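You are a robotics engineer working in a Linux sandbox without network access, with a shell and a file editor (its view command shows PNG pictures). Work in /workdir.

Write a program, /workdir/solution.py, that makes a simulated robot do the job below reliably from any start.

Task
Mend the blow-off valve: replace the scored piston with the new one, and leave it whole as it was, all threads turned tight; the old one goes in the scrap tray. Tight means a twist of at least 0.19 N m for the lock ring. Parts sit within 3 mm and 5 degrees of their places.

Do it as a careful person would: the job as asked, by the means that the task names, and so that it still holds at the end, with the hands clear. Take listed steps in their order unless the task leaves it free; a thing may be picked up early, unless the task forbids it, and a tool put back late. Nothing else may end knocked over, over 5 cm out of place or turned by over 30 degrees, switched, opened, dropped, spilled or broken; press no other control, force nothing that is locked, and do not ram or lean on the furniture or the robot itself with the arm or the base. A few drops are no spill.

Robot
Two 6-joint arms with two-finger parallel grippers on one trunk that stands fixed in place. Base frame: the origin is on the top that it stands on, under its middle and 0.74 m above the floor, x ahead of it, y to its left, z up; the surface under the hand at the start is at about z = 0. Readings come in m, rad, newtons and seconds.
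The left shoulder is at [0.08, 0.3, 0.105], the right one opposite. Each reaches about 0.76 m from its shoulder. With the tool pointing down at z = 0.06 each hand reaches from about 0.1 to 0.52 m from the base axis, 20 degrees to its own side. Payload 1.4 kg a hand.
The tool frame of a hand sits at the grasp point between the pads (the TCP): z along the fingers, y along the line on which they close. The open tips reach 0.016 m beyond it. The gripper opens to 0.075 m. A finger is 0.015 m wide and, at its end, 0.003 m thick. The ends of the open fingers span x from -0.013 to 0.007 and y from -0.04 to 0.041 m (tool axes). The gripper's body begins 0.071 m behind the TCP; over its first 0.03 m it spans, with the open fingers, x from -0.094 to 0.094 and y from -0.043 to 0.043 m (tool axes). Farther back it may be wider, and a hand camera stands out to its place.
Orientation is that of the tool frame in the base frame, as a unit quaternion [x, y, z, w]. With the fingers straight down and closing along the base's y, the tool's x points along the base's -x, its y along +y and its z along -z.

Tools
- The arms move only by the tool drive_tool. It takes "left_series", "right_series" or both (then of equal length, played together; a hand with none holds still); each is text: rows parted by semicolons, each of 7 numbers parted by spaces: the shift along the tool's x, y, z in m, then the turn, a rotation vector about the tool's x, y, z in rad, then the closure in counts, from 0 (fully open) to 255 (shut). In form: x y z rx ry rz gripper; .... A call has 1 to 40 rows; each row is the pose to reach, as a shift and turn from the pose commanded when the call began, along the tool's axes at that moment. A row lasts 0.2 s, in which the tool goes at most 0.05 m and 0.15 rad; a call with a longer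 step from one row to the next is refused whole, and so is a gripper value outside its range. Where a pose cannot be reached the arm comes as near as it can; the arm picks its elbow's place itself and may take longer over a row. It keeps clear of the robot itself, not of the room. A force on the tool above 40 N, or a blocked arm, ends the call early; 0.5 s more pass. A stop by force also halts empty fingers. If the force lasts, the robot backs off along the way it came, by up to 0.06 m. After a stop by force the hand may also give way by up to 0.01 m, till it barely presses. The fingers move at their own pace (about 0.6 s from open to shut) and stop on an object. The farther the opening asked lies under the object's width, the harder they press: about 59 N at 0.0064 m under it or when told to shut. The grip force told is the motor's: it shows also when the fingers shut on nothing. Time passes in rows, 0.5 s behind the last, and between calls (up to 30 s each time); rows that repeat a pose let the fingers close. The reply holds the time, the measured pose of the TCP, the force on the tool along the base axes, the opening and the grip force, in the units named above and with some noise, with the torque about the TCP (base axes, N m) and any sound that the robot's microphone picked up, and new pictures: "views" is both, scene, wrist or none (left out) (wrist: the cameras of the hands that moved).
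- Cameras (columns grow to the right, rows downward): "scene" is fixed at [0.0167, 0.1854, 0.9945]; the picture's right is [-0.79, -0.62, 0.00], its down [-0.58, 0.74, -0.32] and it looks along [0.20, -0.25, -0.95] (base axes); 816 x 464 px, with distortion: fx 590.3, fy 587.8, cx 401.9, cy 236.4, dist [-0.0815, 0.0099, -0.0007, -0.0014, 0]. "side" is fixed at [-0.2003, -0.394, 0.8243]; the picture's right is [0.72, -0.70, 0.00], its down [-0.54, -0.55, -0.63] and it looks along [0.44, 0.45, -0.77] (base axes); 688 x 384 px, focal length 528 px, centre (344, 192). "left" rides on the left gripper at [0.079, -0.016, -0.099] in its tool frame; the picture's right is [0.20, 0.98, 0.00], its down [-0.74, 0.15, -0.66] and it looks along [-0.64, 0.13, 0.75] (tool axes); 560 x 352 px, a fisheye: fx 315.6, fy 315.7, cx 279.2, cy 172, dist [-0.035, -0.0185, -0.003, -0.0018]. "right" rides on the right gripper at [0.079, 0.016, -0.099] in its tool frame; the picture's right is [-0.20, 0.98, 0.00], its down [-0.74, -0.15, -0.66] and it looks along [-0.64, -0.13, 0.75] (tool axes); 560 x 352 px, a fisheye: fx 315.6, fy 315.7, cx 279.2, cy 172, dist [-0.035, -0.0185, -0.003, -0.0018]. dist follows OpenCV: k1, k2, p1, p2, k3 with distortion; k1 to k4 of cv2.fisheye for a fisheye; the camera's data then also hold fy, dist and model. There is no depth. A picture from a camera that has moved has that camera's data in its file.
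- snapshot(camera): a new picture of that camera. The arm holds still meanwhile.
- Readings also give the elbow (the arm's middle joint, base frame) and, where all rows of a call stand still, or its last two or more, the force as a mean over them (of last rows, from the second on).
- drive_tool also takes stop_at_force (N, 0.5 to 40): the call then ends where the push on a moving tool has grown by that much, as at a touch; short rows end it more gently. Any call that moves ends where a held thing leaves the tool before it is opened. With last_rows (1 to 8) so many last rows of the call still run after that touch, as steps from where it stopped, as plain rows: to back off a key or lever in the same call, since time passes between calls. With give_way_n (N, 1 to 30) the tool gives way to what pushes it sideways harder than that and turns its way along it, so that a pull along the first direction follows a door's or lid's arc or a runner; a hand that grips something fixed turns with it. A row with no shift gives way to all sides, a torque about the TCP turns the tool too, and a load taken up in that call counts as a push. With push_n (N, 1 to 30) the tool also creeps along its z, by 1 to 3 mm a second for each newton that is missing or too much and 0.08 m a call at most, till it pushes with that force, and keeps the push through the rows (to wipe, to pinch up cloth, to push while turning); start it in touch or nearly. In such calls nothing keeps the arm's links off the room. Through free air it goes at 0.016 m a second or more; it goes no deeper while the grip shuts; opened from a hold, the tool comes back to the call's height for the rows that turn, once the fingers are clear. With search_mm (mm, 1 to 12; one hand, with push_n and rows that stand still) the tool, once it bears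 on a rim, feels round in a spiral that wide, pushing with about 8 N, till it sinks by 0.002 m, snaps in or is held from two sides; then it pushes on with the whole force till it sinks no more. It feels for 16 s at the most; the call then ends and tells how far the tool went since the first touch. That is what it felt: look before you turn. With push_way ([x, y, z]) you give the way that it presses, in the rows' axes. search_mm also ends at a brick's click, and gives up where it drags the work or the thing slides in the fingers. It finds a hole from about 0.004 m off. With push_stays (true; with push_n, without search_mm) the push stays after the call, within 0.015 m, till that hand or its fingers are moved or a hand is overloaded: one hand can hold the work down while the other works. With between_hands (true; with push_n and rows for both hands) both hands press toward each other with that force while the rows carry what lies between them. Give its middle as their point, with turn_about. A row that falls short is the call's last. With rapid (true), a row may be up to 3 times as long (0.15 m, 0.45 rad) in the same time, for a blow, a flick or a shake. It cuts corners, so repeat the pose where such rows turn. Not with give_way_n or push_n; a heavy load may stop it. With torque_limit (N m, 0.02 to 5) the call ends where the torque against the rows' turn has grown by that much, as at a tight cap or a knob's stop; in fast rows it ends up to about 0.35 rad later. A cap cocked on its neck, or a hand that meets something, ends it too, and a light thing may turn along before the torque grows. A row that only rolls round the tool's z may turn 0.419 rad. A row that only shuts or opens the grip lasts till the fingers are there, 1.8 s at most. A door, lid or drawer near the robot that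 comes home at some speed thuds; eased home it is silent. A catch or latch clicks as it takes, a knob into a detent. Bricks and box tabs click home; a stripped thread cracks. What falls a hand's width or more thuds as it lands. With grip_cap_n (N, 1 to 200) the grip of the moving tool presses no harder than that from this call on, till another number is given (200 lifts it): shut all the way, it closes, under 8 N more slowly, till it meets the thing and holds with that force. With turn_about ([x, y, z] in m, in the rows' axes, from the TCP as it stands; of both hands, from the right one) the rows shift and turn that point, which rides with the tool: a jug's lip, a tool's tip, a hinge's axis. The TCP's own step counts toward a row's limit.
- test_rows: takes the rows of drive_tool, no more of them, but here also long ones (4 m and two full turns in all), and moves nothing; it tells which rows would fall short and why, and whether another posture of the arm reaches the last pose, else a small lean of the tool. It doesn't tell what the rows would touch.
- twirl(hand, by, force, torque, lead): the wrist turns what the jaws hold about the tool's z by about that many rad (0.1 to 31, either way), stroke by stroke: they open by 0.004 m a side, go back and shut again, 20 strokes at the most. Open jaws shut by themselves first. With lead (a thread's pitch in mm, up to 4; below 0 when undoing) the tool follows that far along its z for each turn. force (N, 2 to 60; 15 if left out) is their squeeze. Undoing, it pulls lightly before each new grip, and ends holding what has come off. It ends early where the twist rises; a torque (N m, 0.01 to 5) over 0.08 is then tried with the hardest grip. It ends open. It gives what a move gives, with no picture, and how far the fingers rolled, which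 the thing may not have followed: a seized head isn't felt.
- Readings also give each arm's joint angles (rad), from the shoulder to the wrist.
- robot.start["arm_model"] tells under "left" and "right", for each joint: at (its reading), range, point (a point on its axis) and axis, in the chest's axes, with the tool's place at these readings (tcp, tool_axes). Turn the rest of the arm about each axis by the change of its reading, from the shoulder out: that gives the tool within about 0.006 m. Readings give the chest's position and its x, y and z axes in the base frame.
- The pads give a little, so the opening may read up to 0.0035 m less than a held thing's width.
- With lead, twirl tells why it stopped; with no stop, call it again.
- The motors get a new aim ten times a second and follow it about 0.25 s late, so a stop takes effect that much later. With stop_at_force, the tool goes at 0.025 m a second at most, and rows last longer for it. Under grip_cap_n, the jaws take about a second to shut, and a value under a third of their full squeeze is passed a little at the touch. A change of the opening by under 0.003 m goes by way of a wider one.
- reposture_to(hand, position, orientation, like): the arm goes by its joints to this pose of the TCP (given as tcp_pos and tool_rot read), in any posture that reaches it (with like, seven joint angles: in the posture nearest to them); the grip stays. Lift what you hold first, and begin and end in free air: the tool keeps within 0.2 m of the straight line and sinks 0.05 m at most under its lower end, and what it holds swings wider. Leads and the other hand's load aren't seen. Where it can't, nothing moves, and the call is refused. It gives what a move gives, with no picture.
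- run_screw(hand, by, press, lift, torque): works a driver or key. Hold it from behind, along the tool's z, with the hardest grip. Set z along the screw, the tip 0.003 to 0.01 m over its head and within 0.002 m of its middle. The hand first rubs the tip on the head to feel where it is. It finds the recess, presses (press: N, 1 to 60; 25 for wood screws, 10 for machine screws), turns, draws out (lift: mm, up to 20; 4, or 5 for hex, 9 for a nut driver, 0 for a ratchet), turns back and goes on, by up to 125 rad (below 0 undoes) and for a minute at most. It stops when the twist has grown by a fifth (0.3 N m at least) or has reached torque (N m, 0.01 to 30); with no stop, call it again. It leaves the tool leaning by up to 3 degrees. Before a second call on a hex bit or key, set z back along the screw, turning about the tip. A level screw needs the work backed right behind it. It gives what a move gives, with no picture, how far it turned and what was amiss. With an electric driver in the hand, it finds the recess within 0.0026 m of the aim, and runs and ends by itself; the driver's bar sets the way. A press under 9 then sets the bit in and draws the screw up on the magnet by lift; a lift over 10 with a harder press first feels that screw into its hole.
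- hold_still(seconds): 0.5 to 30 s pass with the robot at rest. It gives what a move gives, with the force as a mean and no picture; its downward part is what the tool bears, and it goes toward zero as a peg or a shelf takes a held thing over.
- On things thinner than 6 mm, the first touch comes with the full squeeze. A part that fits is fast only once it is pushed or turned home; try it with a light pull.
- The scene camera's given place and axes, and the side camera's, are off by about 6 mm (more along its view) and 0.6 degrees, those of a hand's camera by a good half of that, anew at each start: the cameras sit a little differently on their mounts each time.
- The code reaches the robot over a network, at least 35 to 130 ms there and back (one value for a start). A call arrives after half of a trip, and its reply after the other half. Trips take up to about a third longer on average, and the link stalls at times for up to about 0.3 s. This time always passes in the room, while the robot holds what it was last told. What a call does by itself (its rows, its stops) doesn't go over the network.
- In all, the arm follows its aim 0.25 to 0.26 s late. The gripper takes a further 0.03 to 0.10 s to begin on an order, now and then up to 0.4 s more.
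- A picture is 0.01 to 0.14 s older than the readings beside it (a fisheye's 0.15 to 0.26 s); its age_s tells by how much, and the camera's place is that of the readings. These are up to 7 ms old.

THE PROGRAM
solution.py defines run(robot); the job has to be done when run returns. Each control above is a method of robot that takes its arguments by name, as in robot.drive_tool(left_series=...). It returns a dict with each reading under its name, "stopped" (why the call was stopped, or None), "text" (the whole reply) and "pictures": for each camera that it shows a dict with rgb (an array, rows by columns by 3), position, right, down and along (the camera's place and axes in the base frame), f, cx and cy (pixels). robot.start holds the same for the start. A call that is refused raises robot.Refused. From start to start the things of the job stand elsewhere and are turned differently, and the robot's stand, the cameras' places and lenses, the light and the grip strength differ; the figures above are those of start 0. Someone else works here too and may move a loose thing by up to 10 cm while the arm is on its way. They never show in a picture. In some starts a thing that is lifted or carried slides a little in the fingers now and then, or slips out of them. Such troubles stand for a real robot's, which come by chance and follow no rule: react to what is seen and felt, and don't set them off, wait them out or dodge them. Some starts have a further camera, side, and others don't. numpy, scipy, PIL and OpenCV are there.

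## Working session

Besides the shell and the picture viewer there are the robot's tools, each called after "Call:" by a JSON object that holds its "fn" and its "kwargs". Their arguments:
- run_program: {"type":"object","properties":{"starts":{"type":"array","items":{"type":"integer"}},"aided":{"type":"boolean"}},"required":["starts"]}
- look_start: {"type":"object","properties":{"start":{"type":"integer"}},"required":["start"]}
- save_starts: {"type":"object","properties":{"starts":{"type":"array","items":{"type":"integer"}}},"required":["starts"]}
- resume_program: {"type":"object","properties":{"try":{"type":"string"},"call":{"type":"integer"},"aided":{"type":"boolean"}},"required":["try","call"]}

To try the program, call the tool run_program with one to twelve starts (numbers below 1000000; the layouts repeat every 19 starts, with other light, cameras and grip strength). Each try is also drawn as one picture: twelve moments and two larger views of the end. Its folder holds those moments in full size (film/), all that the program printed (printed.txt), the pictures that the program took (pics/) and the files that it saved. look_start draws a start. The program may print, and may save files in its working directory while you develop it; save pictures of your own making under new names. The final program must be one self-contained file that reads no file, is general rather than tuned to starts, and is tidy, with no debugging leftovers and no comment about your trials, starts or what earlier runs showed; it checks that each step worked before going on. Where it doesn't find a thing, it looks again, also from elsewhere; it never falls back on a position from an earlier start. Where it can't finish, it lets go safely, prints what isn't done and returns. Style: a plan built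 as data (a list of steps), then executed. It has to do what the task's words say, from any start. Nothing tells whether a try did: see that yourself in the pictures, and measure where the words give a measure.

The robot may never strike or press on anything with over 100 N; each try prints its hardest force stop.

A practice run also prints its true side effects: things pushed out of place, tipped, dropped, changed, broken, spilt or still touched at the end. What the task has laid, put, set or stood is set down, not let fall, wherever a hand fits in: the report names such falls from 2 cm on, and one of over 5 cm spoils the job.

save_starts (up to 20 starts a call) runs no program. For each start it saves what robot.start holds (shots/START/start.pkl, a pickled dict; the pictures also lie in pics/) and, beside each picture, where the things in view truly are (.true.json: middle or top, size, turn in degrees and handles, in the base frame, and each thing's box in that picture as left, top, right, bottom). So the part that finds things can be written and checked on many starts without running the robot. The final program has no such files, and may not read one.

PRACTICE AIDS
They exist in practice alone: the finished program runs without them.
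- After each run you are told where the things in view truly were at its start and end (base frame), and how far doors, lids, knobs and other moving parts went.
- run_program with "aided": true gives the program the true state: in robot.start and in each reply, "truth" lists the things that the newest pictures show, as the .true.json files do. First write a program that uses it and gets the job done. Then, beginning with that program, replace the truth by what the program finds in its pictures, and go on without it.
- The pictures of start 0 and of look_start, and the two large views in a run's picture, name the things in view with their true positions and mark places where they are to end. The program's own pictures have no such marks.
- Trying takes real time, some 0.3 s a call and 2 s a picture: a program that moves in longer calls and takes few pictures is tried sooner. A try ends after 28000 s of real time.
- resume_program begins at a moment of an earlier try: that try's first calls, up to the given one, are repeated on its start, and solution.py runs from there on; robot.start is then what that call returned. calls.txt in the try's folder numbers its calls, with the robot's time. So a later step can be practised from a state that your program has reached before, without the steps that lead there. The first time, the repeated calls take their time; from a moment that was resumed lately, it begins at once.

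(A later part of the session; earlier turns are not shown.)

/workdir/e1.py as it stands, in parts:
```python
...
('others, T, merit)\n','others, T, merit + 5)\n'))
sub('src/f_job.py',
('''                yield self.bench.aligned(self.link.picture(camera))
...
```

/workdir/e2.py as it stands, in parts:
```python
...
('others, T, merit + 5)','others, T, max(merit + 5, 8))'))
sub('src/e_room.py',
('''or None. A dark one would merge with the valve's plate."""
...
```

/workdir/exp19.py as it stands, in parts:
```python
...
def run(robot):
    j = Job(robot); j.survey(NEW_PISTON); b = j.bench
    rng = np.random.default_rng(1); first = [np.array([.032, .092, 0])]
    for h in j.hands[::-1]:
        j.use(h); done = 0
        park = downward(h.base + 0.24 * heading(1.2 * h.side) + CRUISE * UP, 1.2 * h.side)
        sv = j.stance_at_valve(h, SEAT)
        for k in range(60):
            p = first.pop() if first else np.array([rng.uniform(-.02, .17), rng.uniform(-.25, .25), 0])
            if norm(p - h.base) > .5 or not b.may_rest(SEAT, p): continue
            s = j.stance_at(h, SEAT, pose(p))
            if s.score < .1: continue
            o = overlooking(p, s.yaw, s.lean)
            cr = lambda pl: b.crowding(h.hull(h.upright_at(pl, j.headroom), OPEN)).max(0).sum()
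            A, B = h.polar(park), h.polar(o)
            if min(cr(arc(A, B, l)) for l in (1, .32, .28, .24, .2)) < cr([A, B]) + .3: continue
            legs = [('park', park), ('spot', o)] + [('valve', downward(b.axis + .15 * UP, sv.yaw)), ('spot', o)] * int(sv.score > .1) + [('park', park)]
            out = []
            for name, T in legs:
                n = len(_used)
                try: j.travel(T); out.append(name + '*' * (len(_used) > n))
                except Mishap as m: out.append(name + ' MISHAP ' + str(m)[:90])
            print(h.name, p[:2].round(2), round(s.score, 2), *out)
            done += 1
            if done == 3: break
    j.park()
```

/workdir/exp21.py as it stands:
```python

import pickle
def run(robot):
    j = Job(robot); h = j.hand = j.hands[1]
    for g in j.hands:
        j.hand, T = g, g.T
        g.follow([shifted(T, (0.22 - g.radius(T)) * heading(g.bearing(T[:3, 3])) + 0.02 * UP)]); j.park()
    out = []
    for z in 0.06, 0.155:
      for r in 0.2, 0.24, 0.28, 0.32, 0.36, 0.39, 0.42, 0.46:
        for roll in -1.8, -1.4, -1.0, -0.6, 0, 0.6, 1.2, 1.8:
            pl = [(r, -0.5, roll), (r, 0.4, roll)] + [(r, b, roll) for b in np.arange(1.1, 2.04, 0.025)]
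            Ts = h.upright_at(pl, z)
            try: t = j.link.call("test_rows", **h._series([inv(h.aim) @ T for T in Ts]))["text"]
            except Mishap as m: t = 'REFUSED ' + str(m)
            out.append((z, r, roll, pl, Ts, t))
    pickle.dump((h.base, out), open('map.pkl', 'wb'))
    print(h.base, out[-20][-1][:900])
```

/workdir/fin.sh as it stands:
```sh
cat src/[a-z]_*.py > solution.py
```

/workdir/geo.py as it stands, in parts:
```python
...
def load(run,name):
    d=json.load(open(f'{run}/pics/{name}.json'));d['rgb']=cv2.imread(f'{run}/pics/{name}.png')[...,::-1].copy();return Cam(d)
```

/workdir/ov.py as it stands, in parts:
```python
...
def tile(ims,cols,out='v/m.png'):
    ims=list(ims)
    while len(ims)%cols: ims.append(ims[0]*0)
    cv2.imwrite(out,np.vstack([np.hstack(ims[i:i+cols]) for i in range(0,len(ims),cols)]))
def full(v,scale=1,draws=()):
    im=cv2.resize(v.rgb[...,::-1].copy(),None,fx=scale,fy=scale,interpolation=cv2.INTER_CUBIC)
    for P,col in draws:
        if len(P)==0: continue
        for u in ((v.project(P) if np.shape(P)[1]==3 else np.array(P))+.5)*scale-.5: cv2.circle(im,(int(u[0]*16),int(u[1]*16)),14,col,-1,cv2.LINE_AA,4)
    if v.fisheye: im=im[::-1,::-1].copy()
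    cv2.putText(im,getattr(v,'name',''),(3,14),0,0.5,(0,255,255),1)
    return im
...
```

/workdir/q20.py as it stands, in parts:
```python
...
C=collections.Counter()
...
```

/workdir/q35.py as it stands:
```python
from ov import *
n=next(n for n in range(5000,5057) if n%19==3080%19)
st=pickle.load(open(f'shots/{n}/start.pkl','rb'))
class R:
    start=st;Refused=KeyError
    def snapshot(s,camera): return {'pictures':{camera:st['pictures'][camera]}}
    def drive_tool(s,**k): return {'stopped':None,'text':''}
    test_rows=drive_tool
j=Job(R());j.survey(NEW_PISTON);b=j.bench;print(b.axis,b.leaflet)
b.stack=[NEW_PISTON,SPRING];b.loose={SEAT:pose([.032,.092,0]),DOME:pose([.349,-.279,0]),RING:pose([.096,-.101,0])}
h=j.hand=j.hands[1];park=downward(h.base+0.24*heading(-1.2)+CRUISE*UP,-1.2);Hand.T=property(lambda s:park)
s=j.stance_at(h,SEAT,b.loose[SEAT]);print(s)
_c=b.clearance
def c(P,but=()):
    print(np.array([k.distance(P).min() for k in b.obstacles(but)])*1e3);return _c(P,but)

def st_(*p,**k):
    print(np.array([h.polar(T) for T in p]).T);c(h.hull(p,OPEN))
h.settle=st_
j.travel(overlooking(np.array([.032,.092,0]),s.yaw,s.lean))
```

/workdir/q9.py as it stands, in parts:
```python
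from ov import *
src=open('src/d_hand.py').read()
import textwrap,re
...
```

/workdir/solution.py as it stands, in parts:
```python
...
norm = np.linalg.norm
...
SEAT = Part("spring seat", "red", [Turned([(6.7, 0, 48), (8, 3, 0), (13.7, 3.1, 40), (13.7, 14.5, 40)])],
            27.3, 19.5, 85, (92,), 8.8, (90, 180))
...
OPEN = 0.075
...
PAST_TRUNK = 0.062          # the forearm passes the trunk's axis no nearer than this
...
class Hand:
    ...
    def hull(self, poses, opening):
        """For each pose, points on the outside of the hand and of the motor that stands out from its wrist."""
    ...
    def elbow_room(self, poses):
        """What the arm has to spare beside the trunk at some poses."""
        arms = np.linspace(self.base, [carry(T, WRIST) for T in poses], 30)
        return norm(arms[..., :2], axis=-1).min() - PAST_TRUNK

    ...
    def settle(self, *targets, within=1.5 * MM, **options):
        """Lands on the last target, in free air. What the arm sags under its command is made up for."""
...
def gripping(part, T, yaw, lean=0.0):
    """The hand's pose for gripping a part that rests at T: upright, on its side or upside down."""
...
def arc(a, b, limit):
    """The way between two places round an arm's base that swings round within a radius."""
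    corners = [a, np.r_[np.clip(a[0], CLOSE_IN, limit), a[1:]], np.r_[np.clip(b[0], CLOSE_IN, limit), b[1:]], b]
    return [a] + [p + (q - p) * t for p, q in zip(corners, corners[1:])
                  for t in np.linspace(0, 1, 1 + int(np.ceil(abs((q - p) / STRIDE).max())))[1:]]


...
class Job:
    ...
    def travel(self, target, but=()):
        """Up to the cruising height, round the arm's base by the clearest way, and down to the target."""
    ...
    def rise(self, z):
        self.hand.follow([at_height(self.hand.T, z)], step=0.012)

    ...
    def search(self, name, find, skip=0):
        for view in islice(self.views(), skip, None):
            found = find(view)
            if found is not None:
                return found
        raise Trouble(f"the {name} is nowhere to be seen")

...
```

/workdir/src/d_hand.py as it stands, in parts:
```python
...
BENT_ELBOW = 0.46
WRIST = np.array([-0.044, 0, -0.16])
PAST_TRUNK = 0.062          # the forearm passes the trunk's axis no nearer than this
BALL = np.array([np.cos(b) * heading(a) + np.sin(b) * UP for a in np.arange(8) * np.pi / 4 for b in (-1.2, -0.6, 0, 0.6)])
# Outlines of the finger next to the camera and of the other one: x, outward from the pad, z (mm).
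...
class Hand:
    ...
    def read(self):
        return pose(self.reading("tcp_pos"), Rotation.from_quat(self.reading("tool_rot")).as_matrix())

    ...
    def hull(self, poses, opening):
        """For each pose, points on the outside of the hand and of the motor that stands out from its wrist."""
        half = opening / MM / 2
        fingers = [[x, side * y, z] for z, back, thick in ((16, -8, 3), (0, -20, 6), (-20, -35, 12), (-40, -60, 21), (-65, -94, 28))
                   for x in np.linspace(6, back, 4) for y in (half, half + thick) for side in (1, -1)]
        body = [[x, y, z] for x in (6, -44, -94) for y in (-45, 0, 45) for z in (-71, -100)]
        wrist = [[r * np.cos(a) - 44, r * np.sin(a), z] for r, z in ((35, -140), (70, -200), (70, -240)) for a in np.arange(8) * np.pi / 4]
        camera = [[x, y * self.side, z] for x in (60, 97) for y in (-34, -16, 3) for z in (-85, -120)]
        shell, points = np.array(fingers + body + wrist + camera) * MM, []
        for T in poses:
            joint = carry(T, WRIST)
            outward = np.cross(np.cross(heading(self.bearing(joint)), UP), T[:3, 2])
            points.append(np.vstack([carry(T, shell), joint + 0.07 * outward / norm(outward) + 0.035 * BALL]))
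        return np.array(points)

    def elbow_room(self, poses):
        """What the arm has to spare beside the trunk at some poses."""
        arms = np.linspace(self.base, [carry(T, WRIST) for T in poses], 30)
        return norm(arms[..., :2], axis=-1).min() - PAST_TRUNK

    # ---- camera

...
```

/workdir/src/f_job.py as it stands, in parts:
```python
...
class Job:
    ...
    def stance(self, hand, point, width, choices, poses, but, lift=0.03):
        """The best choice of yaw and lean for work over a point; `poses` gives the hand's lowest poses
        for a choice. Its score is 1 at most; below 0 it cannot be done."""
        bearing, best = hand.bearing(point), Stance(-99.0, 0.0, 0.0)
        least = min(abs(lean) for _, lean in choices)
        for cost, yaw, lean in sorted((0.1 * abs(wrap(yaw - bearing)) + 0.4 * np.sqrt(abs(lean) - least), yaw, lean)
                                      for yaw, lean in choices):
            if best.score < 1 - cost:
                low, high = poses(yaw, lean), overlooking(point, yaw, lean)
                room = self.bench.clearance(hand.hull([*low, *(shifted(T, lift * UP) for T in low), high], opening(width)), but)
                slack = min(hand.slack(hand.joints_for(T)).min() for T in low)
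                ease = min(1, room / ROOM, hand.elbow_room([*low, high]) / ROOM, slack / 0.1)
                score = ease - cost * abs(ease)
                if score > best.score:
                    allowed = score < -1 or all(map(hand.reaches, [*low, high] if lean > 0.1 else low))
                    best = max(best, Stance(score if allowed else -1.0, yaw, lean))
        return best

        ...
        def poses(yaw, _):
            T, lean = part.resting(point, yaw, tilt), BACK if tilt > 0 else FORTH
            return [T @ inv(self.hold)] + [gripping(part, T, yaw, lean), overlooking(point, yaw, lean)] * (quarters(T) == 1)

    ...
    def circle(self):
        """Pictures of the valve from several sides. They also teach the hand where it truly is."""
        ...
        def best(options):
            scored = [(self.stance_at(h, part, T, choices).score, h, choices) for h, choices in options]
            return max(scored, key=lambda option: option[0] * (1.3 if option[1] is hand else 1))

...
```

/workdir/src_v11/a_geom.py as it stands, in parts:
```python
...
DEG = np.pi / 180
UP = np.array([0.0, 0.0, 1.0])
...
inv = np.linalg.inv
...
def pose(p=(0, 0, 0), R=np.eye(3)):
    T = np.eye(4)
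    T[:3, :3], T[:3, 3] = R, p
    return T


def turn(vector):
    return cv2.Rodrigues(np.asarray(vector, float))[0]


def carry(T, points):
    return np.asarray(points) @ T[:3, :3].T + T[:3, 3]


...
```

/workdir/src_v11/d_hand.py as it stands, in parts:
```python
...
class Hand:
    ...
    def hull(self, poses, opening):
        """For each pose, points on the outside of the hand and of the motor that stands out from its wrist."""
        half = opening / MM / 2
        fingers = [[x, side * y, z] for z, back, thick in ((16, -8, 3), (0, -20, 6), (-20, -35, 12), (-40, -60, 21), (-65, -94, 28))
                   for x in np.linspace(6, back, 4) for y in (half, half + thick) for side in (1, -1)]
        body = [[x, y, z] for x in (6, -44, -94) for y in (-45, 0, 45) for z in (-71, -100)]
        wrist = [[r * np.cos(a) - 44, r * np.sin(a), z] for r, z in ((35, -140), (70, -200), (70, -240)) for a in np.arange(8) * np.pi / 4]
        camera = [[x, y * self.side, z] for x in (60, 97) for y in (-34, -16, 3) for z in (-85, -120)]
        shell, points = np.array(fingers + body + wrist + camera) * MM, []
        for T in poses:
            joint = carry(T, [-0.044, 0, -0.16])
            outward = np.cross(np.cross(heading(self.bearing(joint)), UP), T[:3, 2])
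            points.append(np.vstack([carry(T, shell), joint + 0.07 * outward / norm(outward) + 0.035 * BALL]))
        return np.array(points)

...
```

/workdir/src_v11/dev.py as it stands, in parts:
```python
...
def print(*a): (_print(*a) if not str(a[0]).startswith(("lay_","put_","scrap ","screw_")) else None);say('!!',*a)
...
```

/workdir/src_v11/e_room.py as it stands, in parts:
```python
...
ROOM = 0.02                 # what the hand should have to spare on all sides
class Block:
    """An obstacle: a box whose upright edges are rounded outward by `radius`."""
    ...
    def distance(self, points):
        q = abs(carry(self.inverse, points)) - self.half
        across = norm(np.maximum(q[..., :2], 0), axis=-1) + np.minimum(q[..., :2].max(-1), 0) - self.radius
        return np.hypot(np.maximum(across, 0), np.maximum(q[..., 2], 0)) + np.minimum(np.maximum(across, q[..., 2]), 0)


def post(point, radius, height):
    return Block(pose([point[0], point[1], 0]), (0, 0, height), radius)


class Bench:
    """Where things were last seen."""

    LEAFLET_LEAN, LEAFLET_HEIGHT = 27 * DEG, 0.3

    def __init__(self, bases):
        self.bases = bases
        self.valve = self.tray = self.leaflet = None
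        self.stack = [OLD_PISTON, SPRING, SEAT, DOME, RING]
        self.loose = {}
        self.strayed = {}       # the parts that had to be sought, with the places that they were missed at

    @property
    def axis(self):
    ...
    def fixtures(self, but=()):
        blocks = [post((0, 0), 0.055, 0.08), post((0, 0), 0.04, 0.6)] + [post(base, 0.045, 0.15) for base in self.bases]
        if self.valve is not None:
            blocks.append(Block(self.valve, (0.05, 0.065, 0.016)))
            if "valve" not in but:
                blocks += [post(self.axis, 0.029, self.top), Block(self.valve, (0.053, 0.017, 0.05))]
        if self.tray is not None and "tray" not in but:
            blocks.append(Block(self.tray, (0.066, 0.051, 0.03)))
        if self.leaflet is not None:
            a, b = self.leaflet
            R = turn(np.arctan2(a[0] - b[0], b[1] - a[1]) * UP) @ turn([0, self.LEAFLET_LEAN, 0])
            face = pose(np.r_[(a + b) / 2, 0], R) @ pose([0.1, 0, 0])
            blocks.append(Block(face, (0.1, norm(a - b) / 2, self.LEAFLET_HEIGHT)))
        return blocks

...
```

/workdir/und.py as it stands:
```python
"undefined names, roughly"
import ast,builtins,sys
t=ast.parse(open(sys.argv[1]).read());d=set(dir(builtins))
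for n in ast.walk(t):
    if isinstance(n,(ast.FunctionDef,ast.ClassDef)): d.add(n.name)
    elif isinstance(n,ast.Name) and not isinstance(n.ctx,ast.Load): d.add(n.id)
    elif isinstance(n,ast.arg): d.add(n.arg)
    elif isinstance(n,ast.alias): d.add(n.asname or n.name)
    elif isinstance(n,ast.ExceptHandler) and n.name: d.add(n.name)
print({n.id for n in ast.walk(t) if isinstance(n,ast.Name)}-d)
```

```bash
cd /workdir; cp final_v5.py solution.py; cat > q40.py <<'EOF'
from ov import *
import re
st=pickle.load(open('shots/5000/start.pkl','rb'))
class R: start=st;Refused=KeyError
j=Job(R());h=j.hands[1]
for run in '049_start1','049_start3080':
    base,out=pickle.load(open(f'runs/{run}/map.pkl','rb'));h.base=base;print(run);last=None
    for z,r,roll,pl,Ts,t in out:
        m=re.search(r'short: row ([\d, ]+) \(row (\d+): ([^;]*)',t)
        if (z,r)!=last: print('\n',z,r,end=': ');last=z,r
        if not m: print('  ---'+(' '*14),end='');continue
        k=int(m[2])-1
        if 'body' not in m[3] or k<3: print('  %-17s'%(m[3][:7]+str(k)),end='');continue
        T=Ts[k];P=h.hull([T],OPEN)[0]
        print('  %.2f h%3.0f f%3.0f   '%(pl[k][1],norm(P[:,:2],axis=1).min()*1e3,(h.elbow_room([T])+PAST_TRUNK)*1e3),end='')
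    print()
EOF
python3 q40.py
```

```text
049_start1

 0.06 0.2:   ---                2.00 h  4 f 94     1.80 h  7 f 86     1.67 h 20 f 87     1.55 h  5 f 86     joint 612          joint 62           joint 61         
 0.06 0.24:   1.52 h 13 f134     1.57 h 37 f115     1.55 h 27 f109     1.55 h 28 f 94     1.50 h 16 f 82     joint 612          joint 62           joint 61         
 0.06 0.28:   1.52 h 16 f120     1.47 h 13 f131     1.52 h 21 f109     1.47 h 37 f111     1.47 h 27 f 89     joint 612          joint 62           joint 61         
 0.06 0.32:   1.57 h 30 f 99     1.52 h 18 f112     1.47 h 12 f119     1.55 h 10 f 87     1.47 h 31 f 89     joint 612          joint 62           joint 61         
 0.06 0.36:   1.57 h 38 f 95     1.62 h 46 f 79     1.55 h 15 f 95     1.55 h 10 f 85     1.60 h 17 f 52     joint 612          joint 62           joint 61         
 0.06 0.39:   1.65 h 28 f 70     1.67 h 39 f 62     1.75 h 44 f 33     1.60 h  7 f 69     1.70 h 13 f 22     joint 612          joint 62           joint 61         
 0.06 0.42:   1.97 h 38 f 32     1.97 h 60 f 33     1.95 h 66 f 30     1.92 h 76 f 32     1.72 h 18 f 13     joint 612          joint 62           joint 61         
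 0.06 0.46:   1.52 h114 f102     1.50 h132 f108     1.50 h110 f104     joint 40           joint 40           joint 40           joint 62           joint 61         
 0.155 0.2:   ---                ---                2.00 h  7 f 81     1.85 h  6 f 69     1.67 h 11 f 67     joint 412          joint 42           joint 41         
 0.155 0.24:   1.65 h 22 f108     1.82 h  4 f 64     1.80 h  5 f 50     1.75 h  8 f 43     1.65 h  3 f 41     joint 612          joint 62           joint 61         
 0.155 0.28:   1.62 h 13 f 93     1.60 h 14 f 96     1.67 h  5 f 65     1.65 h  3 f 60     1.65 h  3 f 36     joint 612          joint 62           joint 61         
 0.155 0.32:   1.80 h 12 f 32     1.60 h  9 f 91     1.60 h  8 f 83     1.80 h 16 f 12     1.65 h 10 f 36     joint 612          joint 62           joint 61         
 0.155 0.36:   1.72 h  6 f 50     1.77 h  4 f 34     joint 42           joint 40           joint 40           joint 40           joint 42           joint 61         
 0.155 0.39:   1.80 h 14 f 25     joint 40           joint 40           joint 40           joint 40           joint 40           joint 40           joint 41         
 0.155 0.42:   joint 40           joint 40           joint 40           joint 40           joint 40           joint 40           joint 40           joint 40         
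 0.155 0.46:   joint 40           joint 40           joint 40           joint 40           joint 40           joint 40           joint 40           joint 40         
049_start3080

 0.06 0.2:   ---                2.00 h  5 f 94     1.80 h  7 f 86     1.67 h 20 f 87     1.55 h  5 f 86     joint 612          joint 62           joint 61         
 0.06 0.24:   1.52 h 13 f134     1.57 h 37 f115     1.55 h 27 f109     1.55 h 28 f 94     1.50 h 16 f 82     joint 612          joint 62           joint 61         
 0.06 0.28:   1.52 h 16 f119     1.47 h 14 f131     1.52 h 21 f109     1.47 h 36 f111     1.47 h 27 f 88     joint 612          joint 62           joint 61         
 0.06 0.32:   1.57 h 30 f 99     1.52 h 18 f112     1.47 h 12 f119     1.55 h 10 f 87     1.47 h 31 f 88     joint 612          joint 62           joint 61         
 0.06 0.36:   1.57 h 38 f 95     1.62 h 47 f 79     1.55 h 15 f 95     1.55 h 10 f 85     1.60 h 17 f 51     joint 612          joint 62           joint 61         
 0.06 0.39:   1.65 h 28 f 70     1.67 h 39 f 61     1.75 h 44 f 33     1.60 h  7 f 69     1.70 h 13 f 22     joint 612          joint 62           joint 61         
 0.06 0.42:   1.97 h 38 f 32     1.97 h 60 f 33     1.95 h 66 f 30     1.92 h 76 f 32     1.72 h 18 f 13     joint 612          joint 62           joint 61         
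 0.06 0.46:   1.52 h114 f102     1.50 h132 f108     1.50 h110 f103     joint 40           joint 40           joint 40           joint 62           joint 61         
 0.155 0.2:   ---                ---                2.00 h  7 f 81     1.85 h  7 f 69     1.67 h 11 f 67     joint 412          joint 42           joint 41         
 0.155 0.24:   1.65 h 23 f108     1.82 h  4 f 63     1.80 h  5 f 50     1.75 h  8 f 42     1.65 h  3 f 41     joint 612          joint 62           joint 61         
 0.155 0.28:   1.62 h 13 f 92     1.60 h 14 f 96     1.67 h  5 f 65     1.65 h  3 f 60     1.65 h  3 f 36     joint 612          joint 62           joint 61         
 0.155 0.32:   1.80 h 12 f 32     1.60 h  9 f 90     1.60 h  8 f 83     1.82 h 15 f  4     1.65 h 10 f 36     joint 612          joint 62           joint 61         
 0.155 0.36:   1.72 h  6 f 50     1.77 h  4 f 34     joint 42           joint 40           joint 40           joint 40           joint 42           joint 61         
 0.155 0.39:   joint 41           joint 40           joint 40           joint 40           joint 40           joint 40           joint 40           joint 41         
 0.155 0.42:   joint 40           joint 40           joint 40           joint 40           joint 40           joint 40           joint 40           joint 40         
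 0.155 0.46:   joint 40           joint 40           joint 40           joint 40           joint 40           joint 40           joint 40           joint 40         
```

```bash
cd /workdir; sed -i 's/k=int(m\[2\])-1/k=int(m[1].split(",")[0])-1;assert k==int(m[2])-1/' q40.py; python3 q40.py | tail -1; python3 - <<'EOF'
import pickle
base,out=pickle.load(open('runs/049_start1/map.pkl','rb'))
for z,r,roll,pl,Ts,t in out:
    if r>.38 and z<.1 and roll in(-1.0,0) or z>.1 and r==.32 and roll in (-1.8,-.6): print(z,r,roll,t[22:330])
EOF
```

```text
 0.155 0.46:   joint 40           joint 40           joint 40           joint 40           joint 40           joint 40           joint 40           joint 40         
0.06 0.39 -1.0 short: row 29, 30, 31, 32, 33, 34, 35, 36, 37, 38, 39, 40 (row 29: the arm would meet the robot's body; short by 0.013 m and 0.035 rad; no clear posture reaches the last pose from here; it does with the tool turned by [-0.07, 0.262, 0.0] rad about the base axes)
0.06 0.39 0 short: row 27, 28, 29, 30, 31, 32, 33, 34, 35, 36, 37, 38, 39, 40 (row 27: the arm would meet the robot's body; short by 0.012 m and 0.035 rad; no clear posture reaches the last pose from here; it does with the tool turned by [0.227, -0.471, 0.0] rad about the base axes)
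0.06 0.42 -1.0 short: row 37, 38, 39, 40 (row 37: the arm would meet the robot's body; short by 0.01 m and 0.017 rad; no clear posture reaches the last pose from here; it does with the tool turned by [-0.122, 0.506, 0.0] rad about the base axes)
0.06 0.42 0 short: row 28, 29, 30, 31, 32, 33, 34, 35, 36, 37, 38, 39, 40 (row 28: the arm would meet the robot's body; short by 0.011 m and 0.017 rad; no clear posture reaches the last pose from here)
0.06 0.46 -1.0 short: row 19, 20, 21, 22, 23, 24, 25, 26, 27, 28, 29, 30, 31, 32, 33, 34, 35, 36, 37, 38, 39, 40 (row 19: the arm would meet the robot's body; short by 0.014 m and 0.035 rad; no clear posture reaches the last pose from here)
0.06 0.46 0 short: row 1, 2, 3, 4, 5, 6, 7, 8, 9, 10, 11, 12, 13, 14, 15, 16, 17, 18, 19, 20, 21, 22, 23, 24, 25, 26, 27, 28, 29, 30, 31, 32, 33, 34, 35, 36, 37, 38, 39, 40 (row 1: joint 4 at its end (1 is at the shoulder); short by 0.022 m and 0.052 rad; no clear posture reaches the last pose from here)
0.155 0.32 -1.8 short: row 31, 32, 33, 34, 35, 36, 37, 38, 39, 40 (row 31: the arm would meet the robot's body; short by 0.004 m and 0.017 rad; no clear posture reaches the last pose from here)
0.155 0.32 -0.6 short: row 31, 32, 33, 34, 35, 36, 37, 38, 39, 40 (row 31: the arm would meet the robot's body; short by 0.004 m and 0.017 rad; no clear posture reaches the last pose from here)
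```

```bash
cd /workdir; sed -i 's/for z in 0.06, 0.155:/for z in 0.11, 0.165:/; s/for r in 0.2, 0.24, 0.28, 0.32, 0.36, 0.39, 0.42, 0.46:/for r in 0.28, 0.32, 0.34, 0.36, 0.38, 0.40, 0.42, 0.44:/; s/for roll in -1.8, -1.4, -1.0, -0.6, 0, 0.6, 1.2, 1.8:/for roll in -1.8, -1.4, -1.2, -.9, -0.6, 0, 0.4:/; s/Ts = h.upright_at(pl, z)/Ts = [h._as_read(T) for T in h.upright_at(pl, z)]/' exp21.py; cat final_v6.py exp21.py > solution.py
```

```text
(no output)
```

Call:
{"fn": "run_program", "kwargs": {"starts": [1], "aided": true}}

```text
start 1: the program ran to its end; ended at 42 s after 116 calls; force stops 0; side effects: none; picture: runs/050_start1/film.png
truly, at the start (base frame, m): new piston middle [0.161, 0.202, 0.027], turned 36.0 degrees; valve dome middle [0.165, 0.08, 0.088], turned -90.0 degrees; lock ring middle [0.165, 0.08, 0.062], turned -90.0 degrees; scrap top [0.15, -0.11, 0.004], turned -90.0 degrees; leaflet middle [0.405, 0.095, 0.133], turned -95.0 degrees; aerosol can middle [0.58, -0.48, 0.098], turned -76.0 degrees; scrap tray middle [0.15, -0.11, 0.015], turned -90.0 degrees; sealed tub middle [0.58, 0.63, 0.025], turned -104.0 degrees
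truly, at the end (base frame, m): new piston middle [0.161, 0.202, 0.027], turned 36.0 degrees; valve dome middle [0.165, 0.08, 0.088], turned -90.0 degrees; lock ring middle [0.165, 0.08, 0.062], turned -90.0 degrees; scrap top [0.15, -0.11, 0.004], turned -90.0 degrees; scrap tray middle [0.15, -0.11, 0.015], turned -90.0 degrees; aerosol can middle [0.58, -0.48, 0.098], turned -76.0 degrees
[ 0.0601 -0.3     0.    ] right hand would fall short: row 35, 36, 37, 38, 39, 40 (row 35: the arm would meet the robot's body; short by 0.009 m and 0.017 rad; no clear posture reaches the last pose from here)
```

```bash
cd /workdir; cp final_v5.py solution.py; sed -i "s/for run in '049_start1','049_start3080':/for run in ['050_start1']:/" q40.py; python3 q40.py
```

```text
050_start1

 0.11 0.28:   1.57 h  8 f105     1.52 h 11 f117     1.62 h 27 f 84     1.57 h 28 f 91     1.55 h 17 f 89     1.55 h  7 f 66     1.55 h  6 f 50   
 0.11 0.32:   1.65 h 26 f 77     1.55 h 12 f104     1.52 h 18 f109     1.55 h  9 f 95     1.77 h 12 f 19     1.55 h 17 f 66     1.55 h 11 f 52   
 0.11 0.34:   1.65 h 20 f 75     1.70 h 21 f 58     1.57 h 17 f 92     1.55 h 20 f 93     1.65 h 12 f 56     1.62 h 23 f 44     1.55 h 14 f 53   
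 0.11 0.36:   1.65 h 16 f 72     1.70 h 24 f 57     1.72 h 26 f 46     1.57 h 16 f 85     1.60 h 20 f 70     1.80 h  8 f 10     joint 620        
 0.11 0.38:   1.75 h 17 f 41     1.80 h 11 f 25     1.85 h 15 f  7     1.70 h 44 f 47     1.62 h 10 f 61     1.75 h 18 f  6     joint 620        
 0.11 0.4:   1.90 h 21 f  9     2.00 h 45 f 39     2.00 h 54 f 41     1.97 h 54 f 39     1.65 h 23 f 53     1.75 h  9 f  6     joint 620        
 0.11 0.42:   2.00 h 39 f 39     2.00 h 64 f 40     2.00 h 73 f 42     1.97 h 69 f 39     1.95 h 75 f 39     1.75 h 12 f  8     joint 620        
 0.11 0.44:   2.00 h 59 f 41     2.00 h 72 f 41     1.97 h 81 f 36     1.97 h 84 f 40     1.95 h 86 f 39     1.77 h 23 f  3     joint 620        
 0.165 0.28:   1.62 h 14 f 92     1.60 h 14 f 95     1.72 h 10 f 55     1.67 h  2 f 62     1.67 h  1 f 52     1.65 h  2 f 36     joint 620        
 0.165 0.32:   1.82 h 13 f 24     1.60 h  9 f 90     1.60 h  8 f 87     1.82 h 14 f 14     1.80 h 15 f 12     1.65 h  9 f 36     joint 620        
 0.165 0.34:   1.72 h  1 f 53     1.67 h 24 f 66     1.60 h 10 f 86     1.62 h  6 f 72     1.82 h 11 f  4     1.70 h 21 f 21     joint 620        
 0.165 0.36:   1.75 h  5 f 43     1.77 h  4 f 35     1.65 h 32 f 70     1.62 h  9 f 71     1.67 h  4 f 48     1.87 h 32 f 33     joint 420        
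 0.165 0.38:   1.77 h 10 f 34     1.85 h 17 f 12     1.87 h 16 f  2     1.62 h 26 f 70     1.65 h 12 f 55     1.85 h 22 f 25     joint 420        
 0.165 0.4:   1.85 h  2 f 11     1.90 h 20 f  9     1.92 h 27 f 17     1.70 h 44 f 47     1.67 h 24 f 47     1.80 h 15 f 11     joint 420        
 0.165 0.42:   2.02 h 32 f 45     2.02 h 36 f 46     2.02 h 42 f 48     2.02 h 51 f 53     1.70 h 34 f 39     1.77 h  2 f  5     joint 420        
 0.165 0.44:   ---                ---                2.02 h 51 f 49     2.02 h 63 f 54     2.00 h 62 f 53     1.77 h 10 f  3     joint 420        
```

```bash
cd /workdir; cat > q41.py <<'EOF'
from ov import *
import re
from scipy.optimize import least_squares
st=pickle.load(open('shots/5000/start.pkl','rb'))
class R: start=st;Refused=KeyError
j=Job(R());h=j.hands[1];C=[]
for run in '049_start1','050_start1':
    base,out=pickle.load(open(f'runs/{run}/map.pkl','rb'));h.base=base
    for z,r,roll,pl,Ts,t in out:
        m=re.search(r'\(row (\d+): ([^;]*)',t)
        if m and 'body' in m[2] and int(m[1])>3 and r<.45 and pl[int(m[1])-1][1]<1.9:
            k=int(m[1])-1;C.append((z,r,roll,pl[k][1],Ts[k],h.hull(Ts[2:k],OPEN),h.hull([Ts[k]],OPEN)[0]))
print(len(C))
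for zlo,zhi in (0,.09),(.09,.14),(.14,.2),(.2,.26),(.26,.32),(.32,.4):
    P=np.vstack([c[5].reshape(-1,3) for c in C]);P=P[(P[:,2]>zlo)&(P[:,2]<zhi)]
    im=np.full((300,300,3),255,np.uint8)
    for p in P[(abs(P[:,:2])<.12).all(1)]: cv2.circle(im,(int(150-p[1]*1250),int(150-p[0]*1250)),1,(0,0,0),-1)
    cv2.circle(im,(150,150),50,(0,0,255),1);cv2.putText(im,f'{zlo}-{zhi}',(3,295),0,.6,(255,0,0),2);C.append(None);C.pop();globals().setdefault('ims',[]).append(im)
tile(ims,6)
EOF
python3 q41.py
```

```text
125
```

View /workdir/v/m.png

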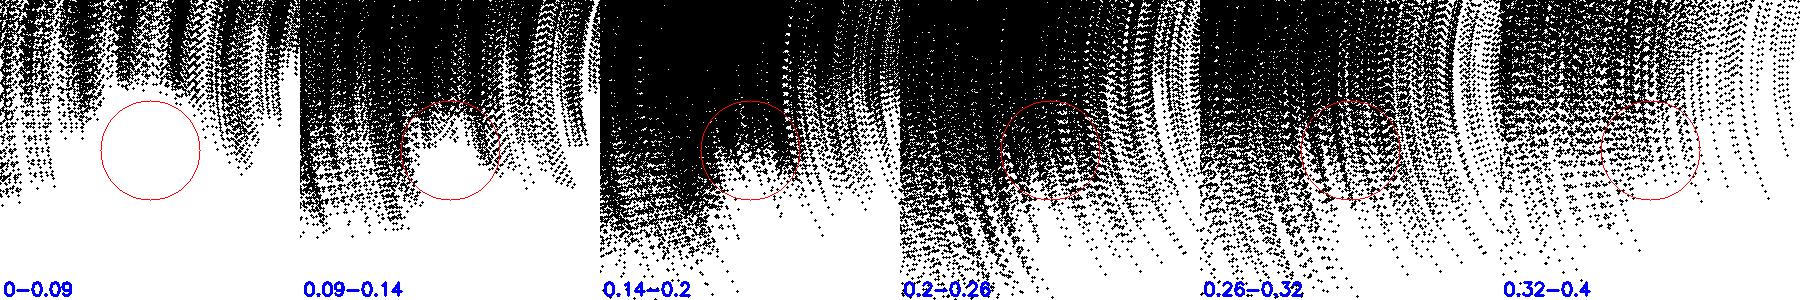

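```bash
cd /workdir; cat > q42.py <<'EOF'
exec(open('q41.py').read().split("print(len(C))")[0].replace(' and pl[int(m[1])-1][1]<1.9',''))
def dist(P,x0,sl):
    q=P-[x0,0,0];d=np.array([-np.sin(sl),0,np.cos(sl)]);return norm(q-(q@d)[...,None]*d,axis=-1)
foot=post((0,0),.05,.075);best=[]
C2=[c for c in C if foot.distance(c[6]).min()>.006 and c[3]<1.9];print(len(C),len(C2))
for x0 in np.arange(-.03,.06,.005):
    for sl in np.arange(0,.6,.025):
        d=np.array([dist(c[6],x0,sl).min() for c in C2]);a=np.array([dist(c[5],x0,sl).min() for c in C2])
        best.append((np.std(d)+np.mean(np.maximum(d-a,0)),x0,sl,np.percentile(d,[0,10,50,90,100])*1e3,np.percentile(a,[0,10,50])*1e3))
for b in sorted(best,key=lambda b:b[0])[:6]: print('%.4f %.3f %.3f'%b[:3],*b[3:])
_,x0,sl,*_=min(best,key=lambda b:b[0])
for c in C:
    d=dist(c[6],x0,sl);
    if d.min()>.04 and foot.distance(c[6]).min()>.006:
        arm=np.linspace(np.r_[h.base[:2],.33],carry(c[4],WRIST),30)
        print(c[:3],'%.2f'%c[3],'%.0f'%(d.min()*1e3),carry(inv(c[4]),c[6][d.argmin()])*1e3,'arm %.0f'%(dist(arm,x0,sl).min()*1e3))
EOF
python3 q42.py; ls shots/5000/pics; python3 - <<'EOF'
import json,glob
for n in range(5000,5019):
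    d=json.load(open(glob.glob(f'shots/{n}/pics/*scene.json')[0]));print(n%19,[round(x,2) for x in d['position']],end='; ')
EOF
```

```text
152 107
0.0056 0.050 0.450 [ 3.29  9.98 17.66 23.52 32.05] [ 7.69 13.21 22.78]
0.0057 0.055 0.475 [ 2.85  9.57 17.93 23.45 32.  ] [ 7.33 13.47 22.83]
0.0057 0.055 0.450 [ 1.53  7.2  15.39 20.76 31.7 ] [ 5.25 12.15 19.86]
0.0058 0.055 0.425 [ 2.15  5.66 12.4  19.87 31.34] [ 3.03  9.43 16.96]
0.0059 0.045 0.425 [ 3.21  9.95 18.1  24.12 33.14] [ 8.15 13.33 22.46]
0.0059 0.050 0.425 [ 1.02  6.95 15.02 20.9  31.66] [ 5.41 12.01 19.58]
(0.06, 0.42, -1.4) 1.97 42 [   5.5  -49.5 -200. ] arm 31
(0.06, 0.42, -1.0) 1.95 57 [  6.  -65.5 -65. ] arm 34
(0.06, 0.42, -0.6) 1.92 62 [  97.   -3. -120.] arm 34
(0.11, 0.42, -1.2) 2.00 46 [   5.5  -49.5 -200. ] arm 37
(0.11, 0.42, -0.9) 1.97 50 [  6.  -65.5 -65. ] arm 40
(0.11, 0.42, -0.6) 1.95 48 [  60.   -3. -120.] arm 42
(0.11, 0.44, -1.8) 2.00 51 [ -44.  -70. -200.] arm 38
(0.11, 0.44, -1.4) 2.00 48 [   5.5  -49.5 -200. ] arm 39
(0.11, 0.44, -1.2) 1.97 60 [   5.5  -49.5 -200. ] arm 44
(0.11, 0.44, -0.9) 1.97 61 [  26.    0. -240.] arm 40
(0.11, 0.44, -0.6) 1.95 55 [  97.   -3. -120.] arm 42
000_left.json
000_left.png
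000_left.true.json
000_right.json
000_right.png
000_right.true.json
000_scene.json
000_scene.png
000_scene.true.json
000_side.json
000_side.png
000_side.true.json
3 [0.04, 0.01, 0.98]; 4 [0.01, -0.18, 0.97]; 5 [-0.1, 0.05, 1.03]; 6 [-0.17, -0.06, 1.36]; 7 [0.06, 0.03, 1.05]; 8 [-0.06, -0.15, 0.97]; 9 [0.29, 0.04, 1.03]; 10 [-0.03, 0.06, 1.04]; 11 [0.16, 0.09, 1.11]; 12 [0.03, -0.09, 0.96]; 13 [-0.03, 0.01, 1.04]; 14 [0.14, 0.06, 1.08]; 15 [0.02, 0.1, 1.02]; 16 [0.25, 0.05, 1.03]; 17 [0.04, -0.11, 1.0]; 18 [0.15, -0.09, 1.03]; 0 [-0.04, 0.03, 1.0]; 1 [-0.11, 0.04, 1.01]; 2 [-0.12, 0.07, 0.98]; 
```

```bash
cd /workdir; python3 - <<'EOF'
def sub(f,a,b):
    s=open(f).read();assert s.count(a)==1,(f,a,s.count(a));open(f,'w').write(s.replace(a,b))
sub('src/d_hand.py','''WRIST = np.array([-0.044, 0, -0.16])
PAST_TRUNK = 0.062          # the forearm passes the trunk's axis no nearer than this
''','')
sub('src/d_hand.py','joint = carry(T, WRIST)','joint = carry(T, [-0.044, 0, -0.16])')
sub('src/d_hand.py','''    def elbow_room(self, poses):
        """What the arm has to spare beside the trunk at some poses."""
        arms = np.linspace(self.base, [carry(T, WRIST) for T in poses], 30)
        return norm(arms[..., :2], axis=-1).min() - PAST_TRUNK

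''','')
sub('src/f_job.py','hand.elbow_room([*low, high]) / ROOM, ','')
sub('src/e_room.py','''        blocks = [post((0, 0), 0.055, 0.08), post((0, 0), 0.04, 0.6)] + [post(base, 0.045, 0.15) for base in self.bases]
''','''        mast = Block(pose(0.1 * UP, turn([0, -self.MAST_LEAN, 0])) @ pose(0.3 * UP), (0, 0, 0.3), 0.033)
        blocks = [post((0, 0), 0.055, 0.08), mast] + [post(base, 0.045, 0.15) for base in self.bases]
''')
sub('src/e_room.py','''    LEAFLET_LEAN, LEAFLET_HEIGHT = 27 * DEG, 0.3
''','''    LEAFLET_LEAN, LEAFLET_HEIGHT = 27 * DEG, 0.3
    MAST_LEAN = 25 * DEG
''')
EOF
cat > q43.py <<'EOF'
exec(open('q41.py').read().split("print(len(C))")[0].replace(' and pl[int(m[1])-1][1]<1.9',''))
b=j.bench
d=np.array([min(k.distance(c[6]).min() for k in b.fixtures()[:2]) for c in C if c[3]<1.9])*1e3
print('model clearance at first refused pose',np.percentile(d,[0,10,50,90,99,100]))
EOF
python3 q43.py; python3 q35.py | cut -c1-220; export OMP_NUM_THREADS=1; (timeout 500 python3 q36.py 0 > q36_0.txt 2>&1; timeout 200 python3 q39.py 0 >q39_0.txt 2>&1 )& timeout 500 python3 q36.py 1 >/dev/null; timeout 200 python3 q39.py 1; wait; cat q39_0.txt
```

```text
model clearance at first refused pose [-29.83 -22.02 -13.86  -4.44   2.07   3.73]
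[ 0.22 -0.02  0.  ] [array([ 0.33, -0.19], dtype=float32), array([0.32, 0.23], dtype=float32)]
Stance(score=np.float64(0.39167830223992495), yaw=np.float64(0.4420856671012676), lean=0)
[[ 0.24  0.26  0.26  0.26  0.26  0.26  0.26  0.26  0.26  0.26  0.26  0.26  0.26  0.26  0.26  0.26  0.26  0.26  0.26  0.26  0.26  0.29  0.32  0.35  0.38  0.38  0.38  0.38  0.38  0.39  0.39]
 [-1.2  -1.1  -1.   -0.9  -0.8  -0.7  -0.6  -0.5  -0.4  -0.3  -0.2  -0.1   0.    0.1   0.2   0.3   0.4   0.5   0.6   0.7   0.8   0.9   1.    1.1   1.2   1.3   1.4   1.5   1.6   1.68  1.68]
 [ 0.   -0.12 -0.26 -0.26 -0.26 -0.26 -0.26 -0.26 -0.26 -0.26 -0.26 -0.26 -0.26 -0.26 -0.26 -0.26 -0.26 -0.26 -0.26 -0.26 -0.26 -0.4  -0.54 -0.68 -0.82 -0.96 -1.1  -1.24 -1.24 -1.24 -1.24]]
[ 14.01   8.44  75.2  133.08 122.98  51.    88.98 109.06  24.63 107.98 179.65  83.17  76.   151.28]
652 [12] 1.2432215213775635
677 [14] 1.5810954570770264
```

```bash
cd /workdir; sh fin.sh; python3 und.py solution.py; cp solution.py final_v6.py; rm -rf src_v11; cp -r src src_v11; python3 - <<'EOF'
s=open('exp19.py').read()
s=s.replace("if min(cr(arc(A, B, l)) for l in (1, .32, .28, .24, .2)) < cr([A, B]) + .3: continue","if min(cr(arc(A, B, l)) for l in (1, .32, .28, .24, .2)) < cr([A, B]) + .3 and norm(p) > .13: continue")
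s=s.replace("legs = [('park', park), ('spot', o)]","legs = [('park', park), ('spot', o), ('down', gripping(SEAT, pose(p), s.yaw, s.lean))]")
s=s.replace("try: j.travel(T);","try: (h.settle(T, step=.012), j.rise(h.T[2, 3] + .025)) if name == 'down' else j.travel(T);")
s=s.replace("rng = np.random.default_rng(1)","rng = np.random.default_rng(int(abs(b.axis).sum() * 1e6))").replace("done == 3","done == 4")
open('exp19.py','w').write(s)
EOF
cat final_v6.py exp19.py > solution.py
```

```text
set()
```

Call:
{"fn": "run_program", "kwargs": {"starts": [1,3080,18,14,9,6], "aided": true}}

```text
start 1: the program ran to its end; ended at 500 s after 269 calls; force stops 0; side effects: none; picture: runs/051_start1/film.png
truly, at the start (base frame, m): new piston middle [0.161, 0.202, 0.027], turned 36.0 degrees; valve dome middle [0.165, 0.08, 0.088], turned -90.0 degrees; lock ring middle [0.165, 0.08, 0.062], turned -90.0 degrees; scrap top [0.15, -0.11, 0.004], turned -90.0 degrees; leaflet middle [0.405, 0.095, 0.133], turned -95.0 degrees; aerosol can middle [0.58, -0.48, 0.098], turned -76.0 degrees; scrap tray middle [0.15, -0.11, 0.015], turned -90.0 degrees; sealed tub middle [0.58, 0.63, 0.025], turned -104.0 degrees
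truly, at the end (base frame, m): new piston middle [0.161, 0.202, 0.027], turned 36.0 degrees; valve dome middle [0.165, 0.08, 0.088], turned -90.0 degrees; lock ring middle [0.165, 0.08, 0.062], turned -90.0 degrees; scrap top [0.15, -0.11, 0.004], turned -90.0 degrees; aerosol can middle [0.58, -0.48, 0.098], turned -76.0 degrees; scrap tray middle [0.15, -0.11, 0.015], turned -90.0 degrees
right [0.03 0.09] 0.27 park spot* down valve spot park*
right [0.06 0.13] 0.74 park spot* down MISHAP the right hand fell short valve spot park*
right [ 0.07 -0.1 ] 0.24 park spot down valve spot park
right [0.02 0.14] 0.94 park spot* down MISHAP the right hand fell short valve spot park*
left [ 0.02 -0.17] 0.19 park spot* down MISHAP the left hand fell short valve spot park*
left [ 0.04 -0.1 ] 0.65 park spot* down MISHAP the left hand fell short valve* spot* park*
left [ 0.05 -0.14] 0.88 park spot* down MISHAP the left hand fell short valve spot park*
left [-0.01 -0.12] 0.91 park spot* down MISHAP the left hand fell short valve spot park*

start 3080: the program ran to its end; ended at 421 s after 132 calls; force stops 0; side effects: none; picture: runs/051_start3080/film.png
truly, at the start (base frame, m): new piston middle [0.199, 0.097, 0.027], turned -77.0 degrees; valve dome middle [0.215, -0.02, 0.088], turned -90.0 degrees; lock ring middle [0.215, -0.02, 0.062], turned -90.0 degrees; scrap top [0.2, -0.21, 0.004], turned -90.0 degrees; scrap tray middle [0.2, -0.21, 0.015], turned -90.0 degrees; leaflet middle [0.412, 0.019, 0.133], turned -89.0 degrees; aerosol can middle [0.63, -0.58, 0.098], turned -76.0 degrees
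truly, at the end (base frame, m): new piston middle [0.199, 0.097, 0.027], turned -77.0 degrees; valve dome middle [0.215, -0.02, 0.088], turned -90.0 degrees; lock ring middle [0.215, -0.02, 0.062], turned -90.0 degrees; scrap top [0.2, -0.21, 0.004], turned -90.0 degrees; scrap tray middle [0.2, -0.21, 0.015], turned -90.0 degrees
right [0.03 0.09] 0.39 park spot* down valve spot* park*
right [0.08 0.08] 0.89 park spot down valve spot park
right [ 0.04 -0.1 ] 0.29 park spot down valve spot park
right [0.07 0.09] 0.85 park spot* down valve spot park*
left [ 0.1  -0.15] 0.52 park spot* down MISHAP the left hand fell short valve spot park*
left [ 0.07 -0.06] 0.39 park spot* down valve spot park*
left [ 0.07 -0.09] 0.97 park spot* down valve spot park*
left [ 0.03 -0.16] 0.28 park spot* down MISHAP the left hand fell short valve spot park*

start 18: the program ran to its end; ended at 396 s after 141 calls; force stops 0; side effects: none; picture: runs/051_start18/film.png
truly, at the start (base frame, m): new piston middle [0.261, 0.246, 0.027], turned 80.0 degrees; valve dome middle [0.215, 0.13, 0.088], turned -90.0 degrees; lock ring middle [0.215, 0.13, 0.062], turned -90.0 degrees; scrap top [0.2, -0.06, 0.004], turned -90.0 degrees; leaflet middle [0.461, 0.195, 0.133], turned -80.0 degrees; aerosol can middle [0.63, -0.43, 0.098], turned -76.0 degrees; scrap tray middle [0.2, -0.06, 0.015], turned -90.0 degrees
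truly, at the end (base frame, m): new piston middle [0.261, 0.246, 0.027], turned 80.0 degrees; valve dome middle [0.215, 0.13, 0.088], turned -90.0 degrees; lock ring middle [0.215, 0.13, 0.062], turned -90.0 degrees; scrap top [0.2, -0.06, 0.004], turned -90.0 degrees
right [0.03 0.09] 0.39 park spot down park
right [0.1  0.05] 0.82 park spot down park
right [0.   0.09] 0.19 park spot down park
right [0.03 0.09] 0.33 park spot down park
left [0.04 0.12] 0.88 park spot down valve spot park
left [ 0.06 -0.1 ] 0.88 park spot* down valve spot park*
left [ 0.09 -0.14] 0.88 park spot* down MISHAP the left hand fell short valve spot park*
left [0.11 0.02] 0.58 park spot down valve spot park

start 14: the program ran to its end; ended at 467 s after 223 calls; force stops 0; side effects: none; picture: runs/051_start14/film.png
truly, at the start (base frame, m): new piston middle [0.182, 0.112, 0.027], turned -13.0 degrees; valve dome middle [0.265, -0.02, 0.088], turned -90.0 degrees; lock ring middle [0.265, -0.02, 0.062], turned -90.0 degrees; scrap top [0.25, -0.21, 0.004], turned -90.0 degrees; leaflet middle [0.498, -0.154, 0.133], turned -80.0 degrees; scrap tray middle [0.25, -0.21, 0.015], turned -90.0 degrees; sealed tub middle [0.68, 0.53, 0.025], turned -104.0 degrees; aerosol can middle [0.68, -0.58, 0.098], turned -76.0 degrees
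truly, at the end (base frame, m): new piston middle [0.182, 0.112, 0.027], turned -13.0 degrees; valve dome middle [0.264, -0.02, 0.088], turned -90.0 degrees; lock ring middle [0.265, -0.02, 0.062], turned -90.0 degrees; scrap top [0.25, -0.21, 0.004], turned -90.0 degrees; scrap tray middle [0.25, -0.21, 0.015], turned -90.0 degrees
right [0.03 0.09] 0.39 park spot down valve spot park
right [0.08 0.15] 0.57 park spot* down MISHAP the right hand fell short valve spot park*
right [0.05 0.11] 0.94 park spot down MISHAP the right hand fell short valve spot park
right [0.02 0.11] 0.71 park spot down MISHAP the right hand fell short valve spot park
left [-0.01 -0.1 ] 0.25 park spot down MISHAP the left hand fell short valve spot park
left [0.09 0.09] 0.83 park spot down valve spot park
left [ 0.1  -0.07] 1.0 park spot down valve spot park
left [0.09 0.03] 0.36 park spot down valve spot park

start 9: the program ran to its end; ended at 403 s after 191 calls; force stops 0; side effects: none; picture: runs/051_start9/film.png
truly, at the start (base frame, m): new piston middle [0.328, 0.117, 0.027], turned -143.0 degrees; valve dome middle [0.315, -0.07, 0.088], turned -90.0 degrees; lock ring middle [0.315, -0.07, 0.062], turned -90.0 degrees; scrap top [0.3, -0.26, 0.004], turned -90.0 degrees; scrap tray middle [0.3, -0.26, 0.015], turned -90.0 degrees; leaflet middle [0.541, -0.071, 0.133], turned -86.0 degrees; sealed tub middle [0.73, 0.48, 0.025], turned -104.0 degrees
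truly, at the end (base frame, m): new piston middle [0.328, 0.117, 0.027], turned -143.0 degrees; valve dome middle [0.315, -0.07, 0.088], turned -90.0 degrees; lock ring middle [0.315, -0.07, 0.062], turned -90.0 degrees; scrap top [0.3, -0.26, 0.004], turned -90.0 degrees; scrap tray middle [0.3, -0.26, 0.015], turned -90.0 degrees
right [0.03 0.09] 0.4 park spot down valve spot park
right [-0.01 -0.13] 0.66 park spot down valve* spot* park
right [-0.  -0.1] 0.14 park spot down MISHAP the right hand fell short valve spot park
right [0.09 0.06] 0.94 park spot down valve spot park
left [0.07 0.07] 0.11 park spot down park
left [0.08 0.07] 0.21 park spot down park
left [ 0.09 -0.06] 0.85 park spot down park
left [ 0.04 -0.09] 0.37 park spot down MISHAP the left hand fell short park

start 6: the program ran to its end; ended at 449 s after 170 calls; force stops 0; side effects: none; picture: runs/051_start6/film.png
truly, at the start (base frame, m): new piston middle [0.149, 0.136, 0.027], turned -44.0 degrees; valve dome middle [0.215, 0.03, 0.088], turned -90.0 degrees; lock ring middle [0.215, 0.03, 0.062], turned -90.0 degrees; scrap top [0.2, -0.16, 0.004], turned -90.0 degrees; scrap tray middle [0.2, -0.16, 0.015], turned -90.0 degrees; leaflet middle [0.494, 0.047, 0.133], turned -90.0 degrees; aerosol can middle [0.63, -0.53, 0.098], turned -76.0 degrees; sealed tub middle [0.63, 0.58, 0.025], turned -104.0 degrees
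truly, at the end (base frame, m): new piston middle [0.149, 0.136, 0.027], turned -44.0 degrees; valve dome middle [0.215, 0.03, 0.088], turned -90.0 degrees; lock ring middle [0.215, 0.03, 0.062], turned -90.0 degrees; scrap top [0.2, -0.16, 0.004], turned -90.0 degrees; scrap tray middle [0.2, -0.16, 0.015], turned -90.0 degrees
right [0.03 0.09] 0.39 park spot down valve spot* park
right [0.08 0.03] 0.17 park spot down valve spot park
right [0.1  0.07] 0.49 park spot down valve spot park
right [0.08 0.02] 0.23 park spot down valve spot park
left [ 0.08 -0.06] 0.82 park spot down valve spot park
left [ 0.02 -0.17] 0.15 park spot* down valve spot park*
left [0.09 0.06] 0.51 park spot down valve spot park
left [ 0.01 -0.1 ] 0.59 park spot down valve spot park
```

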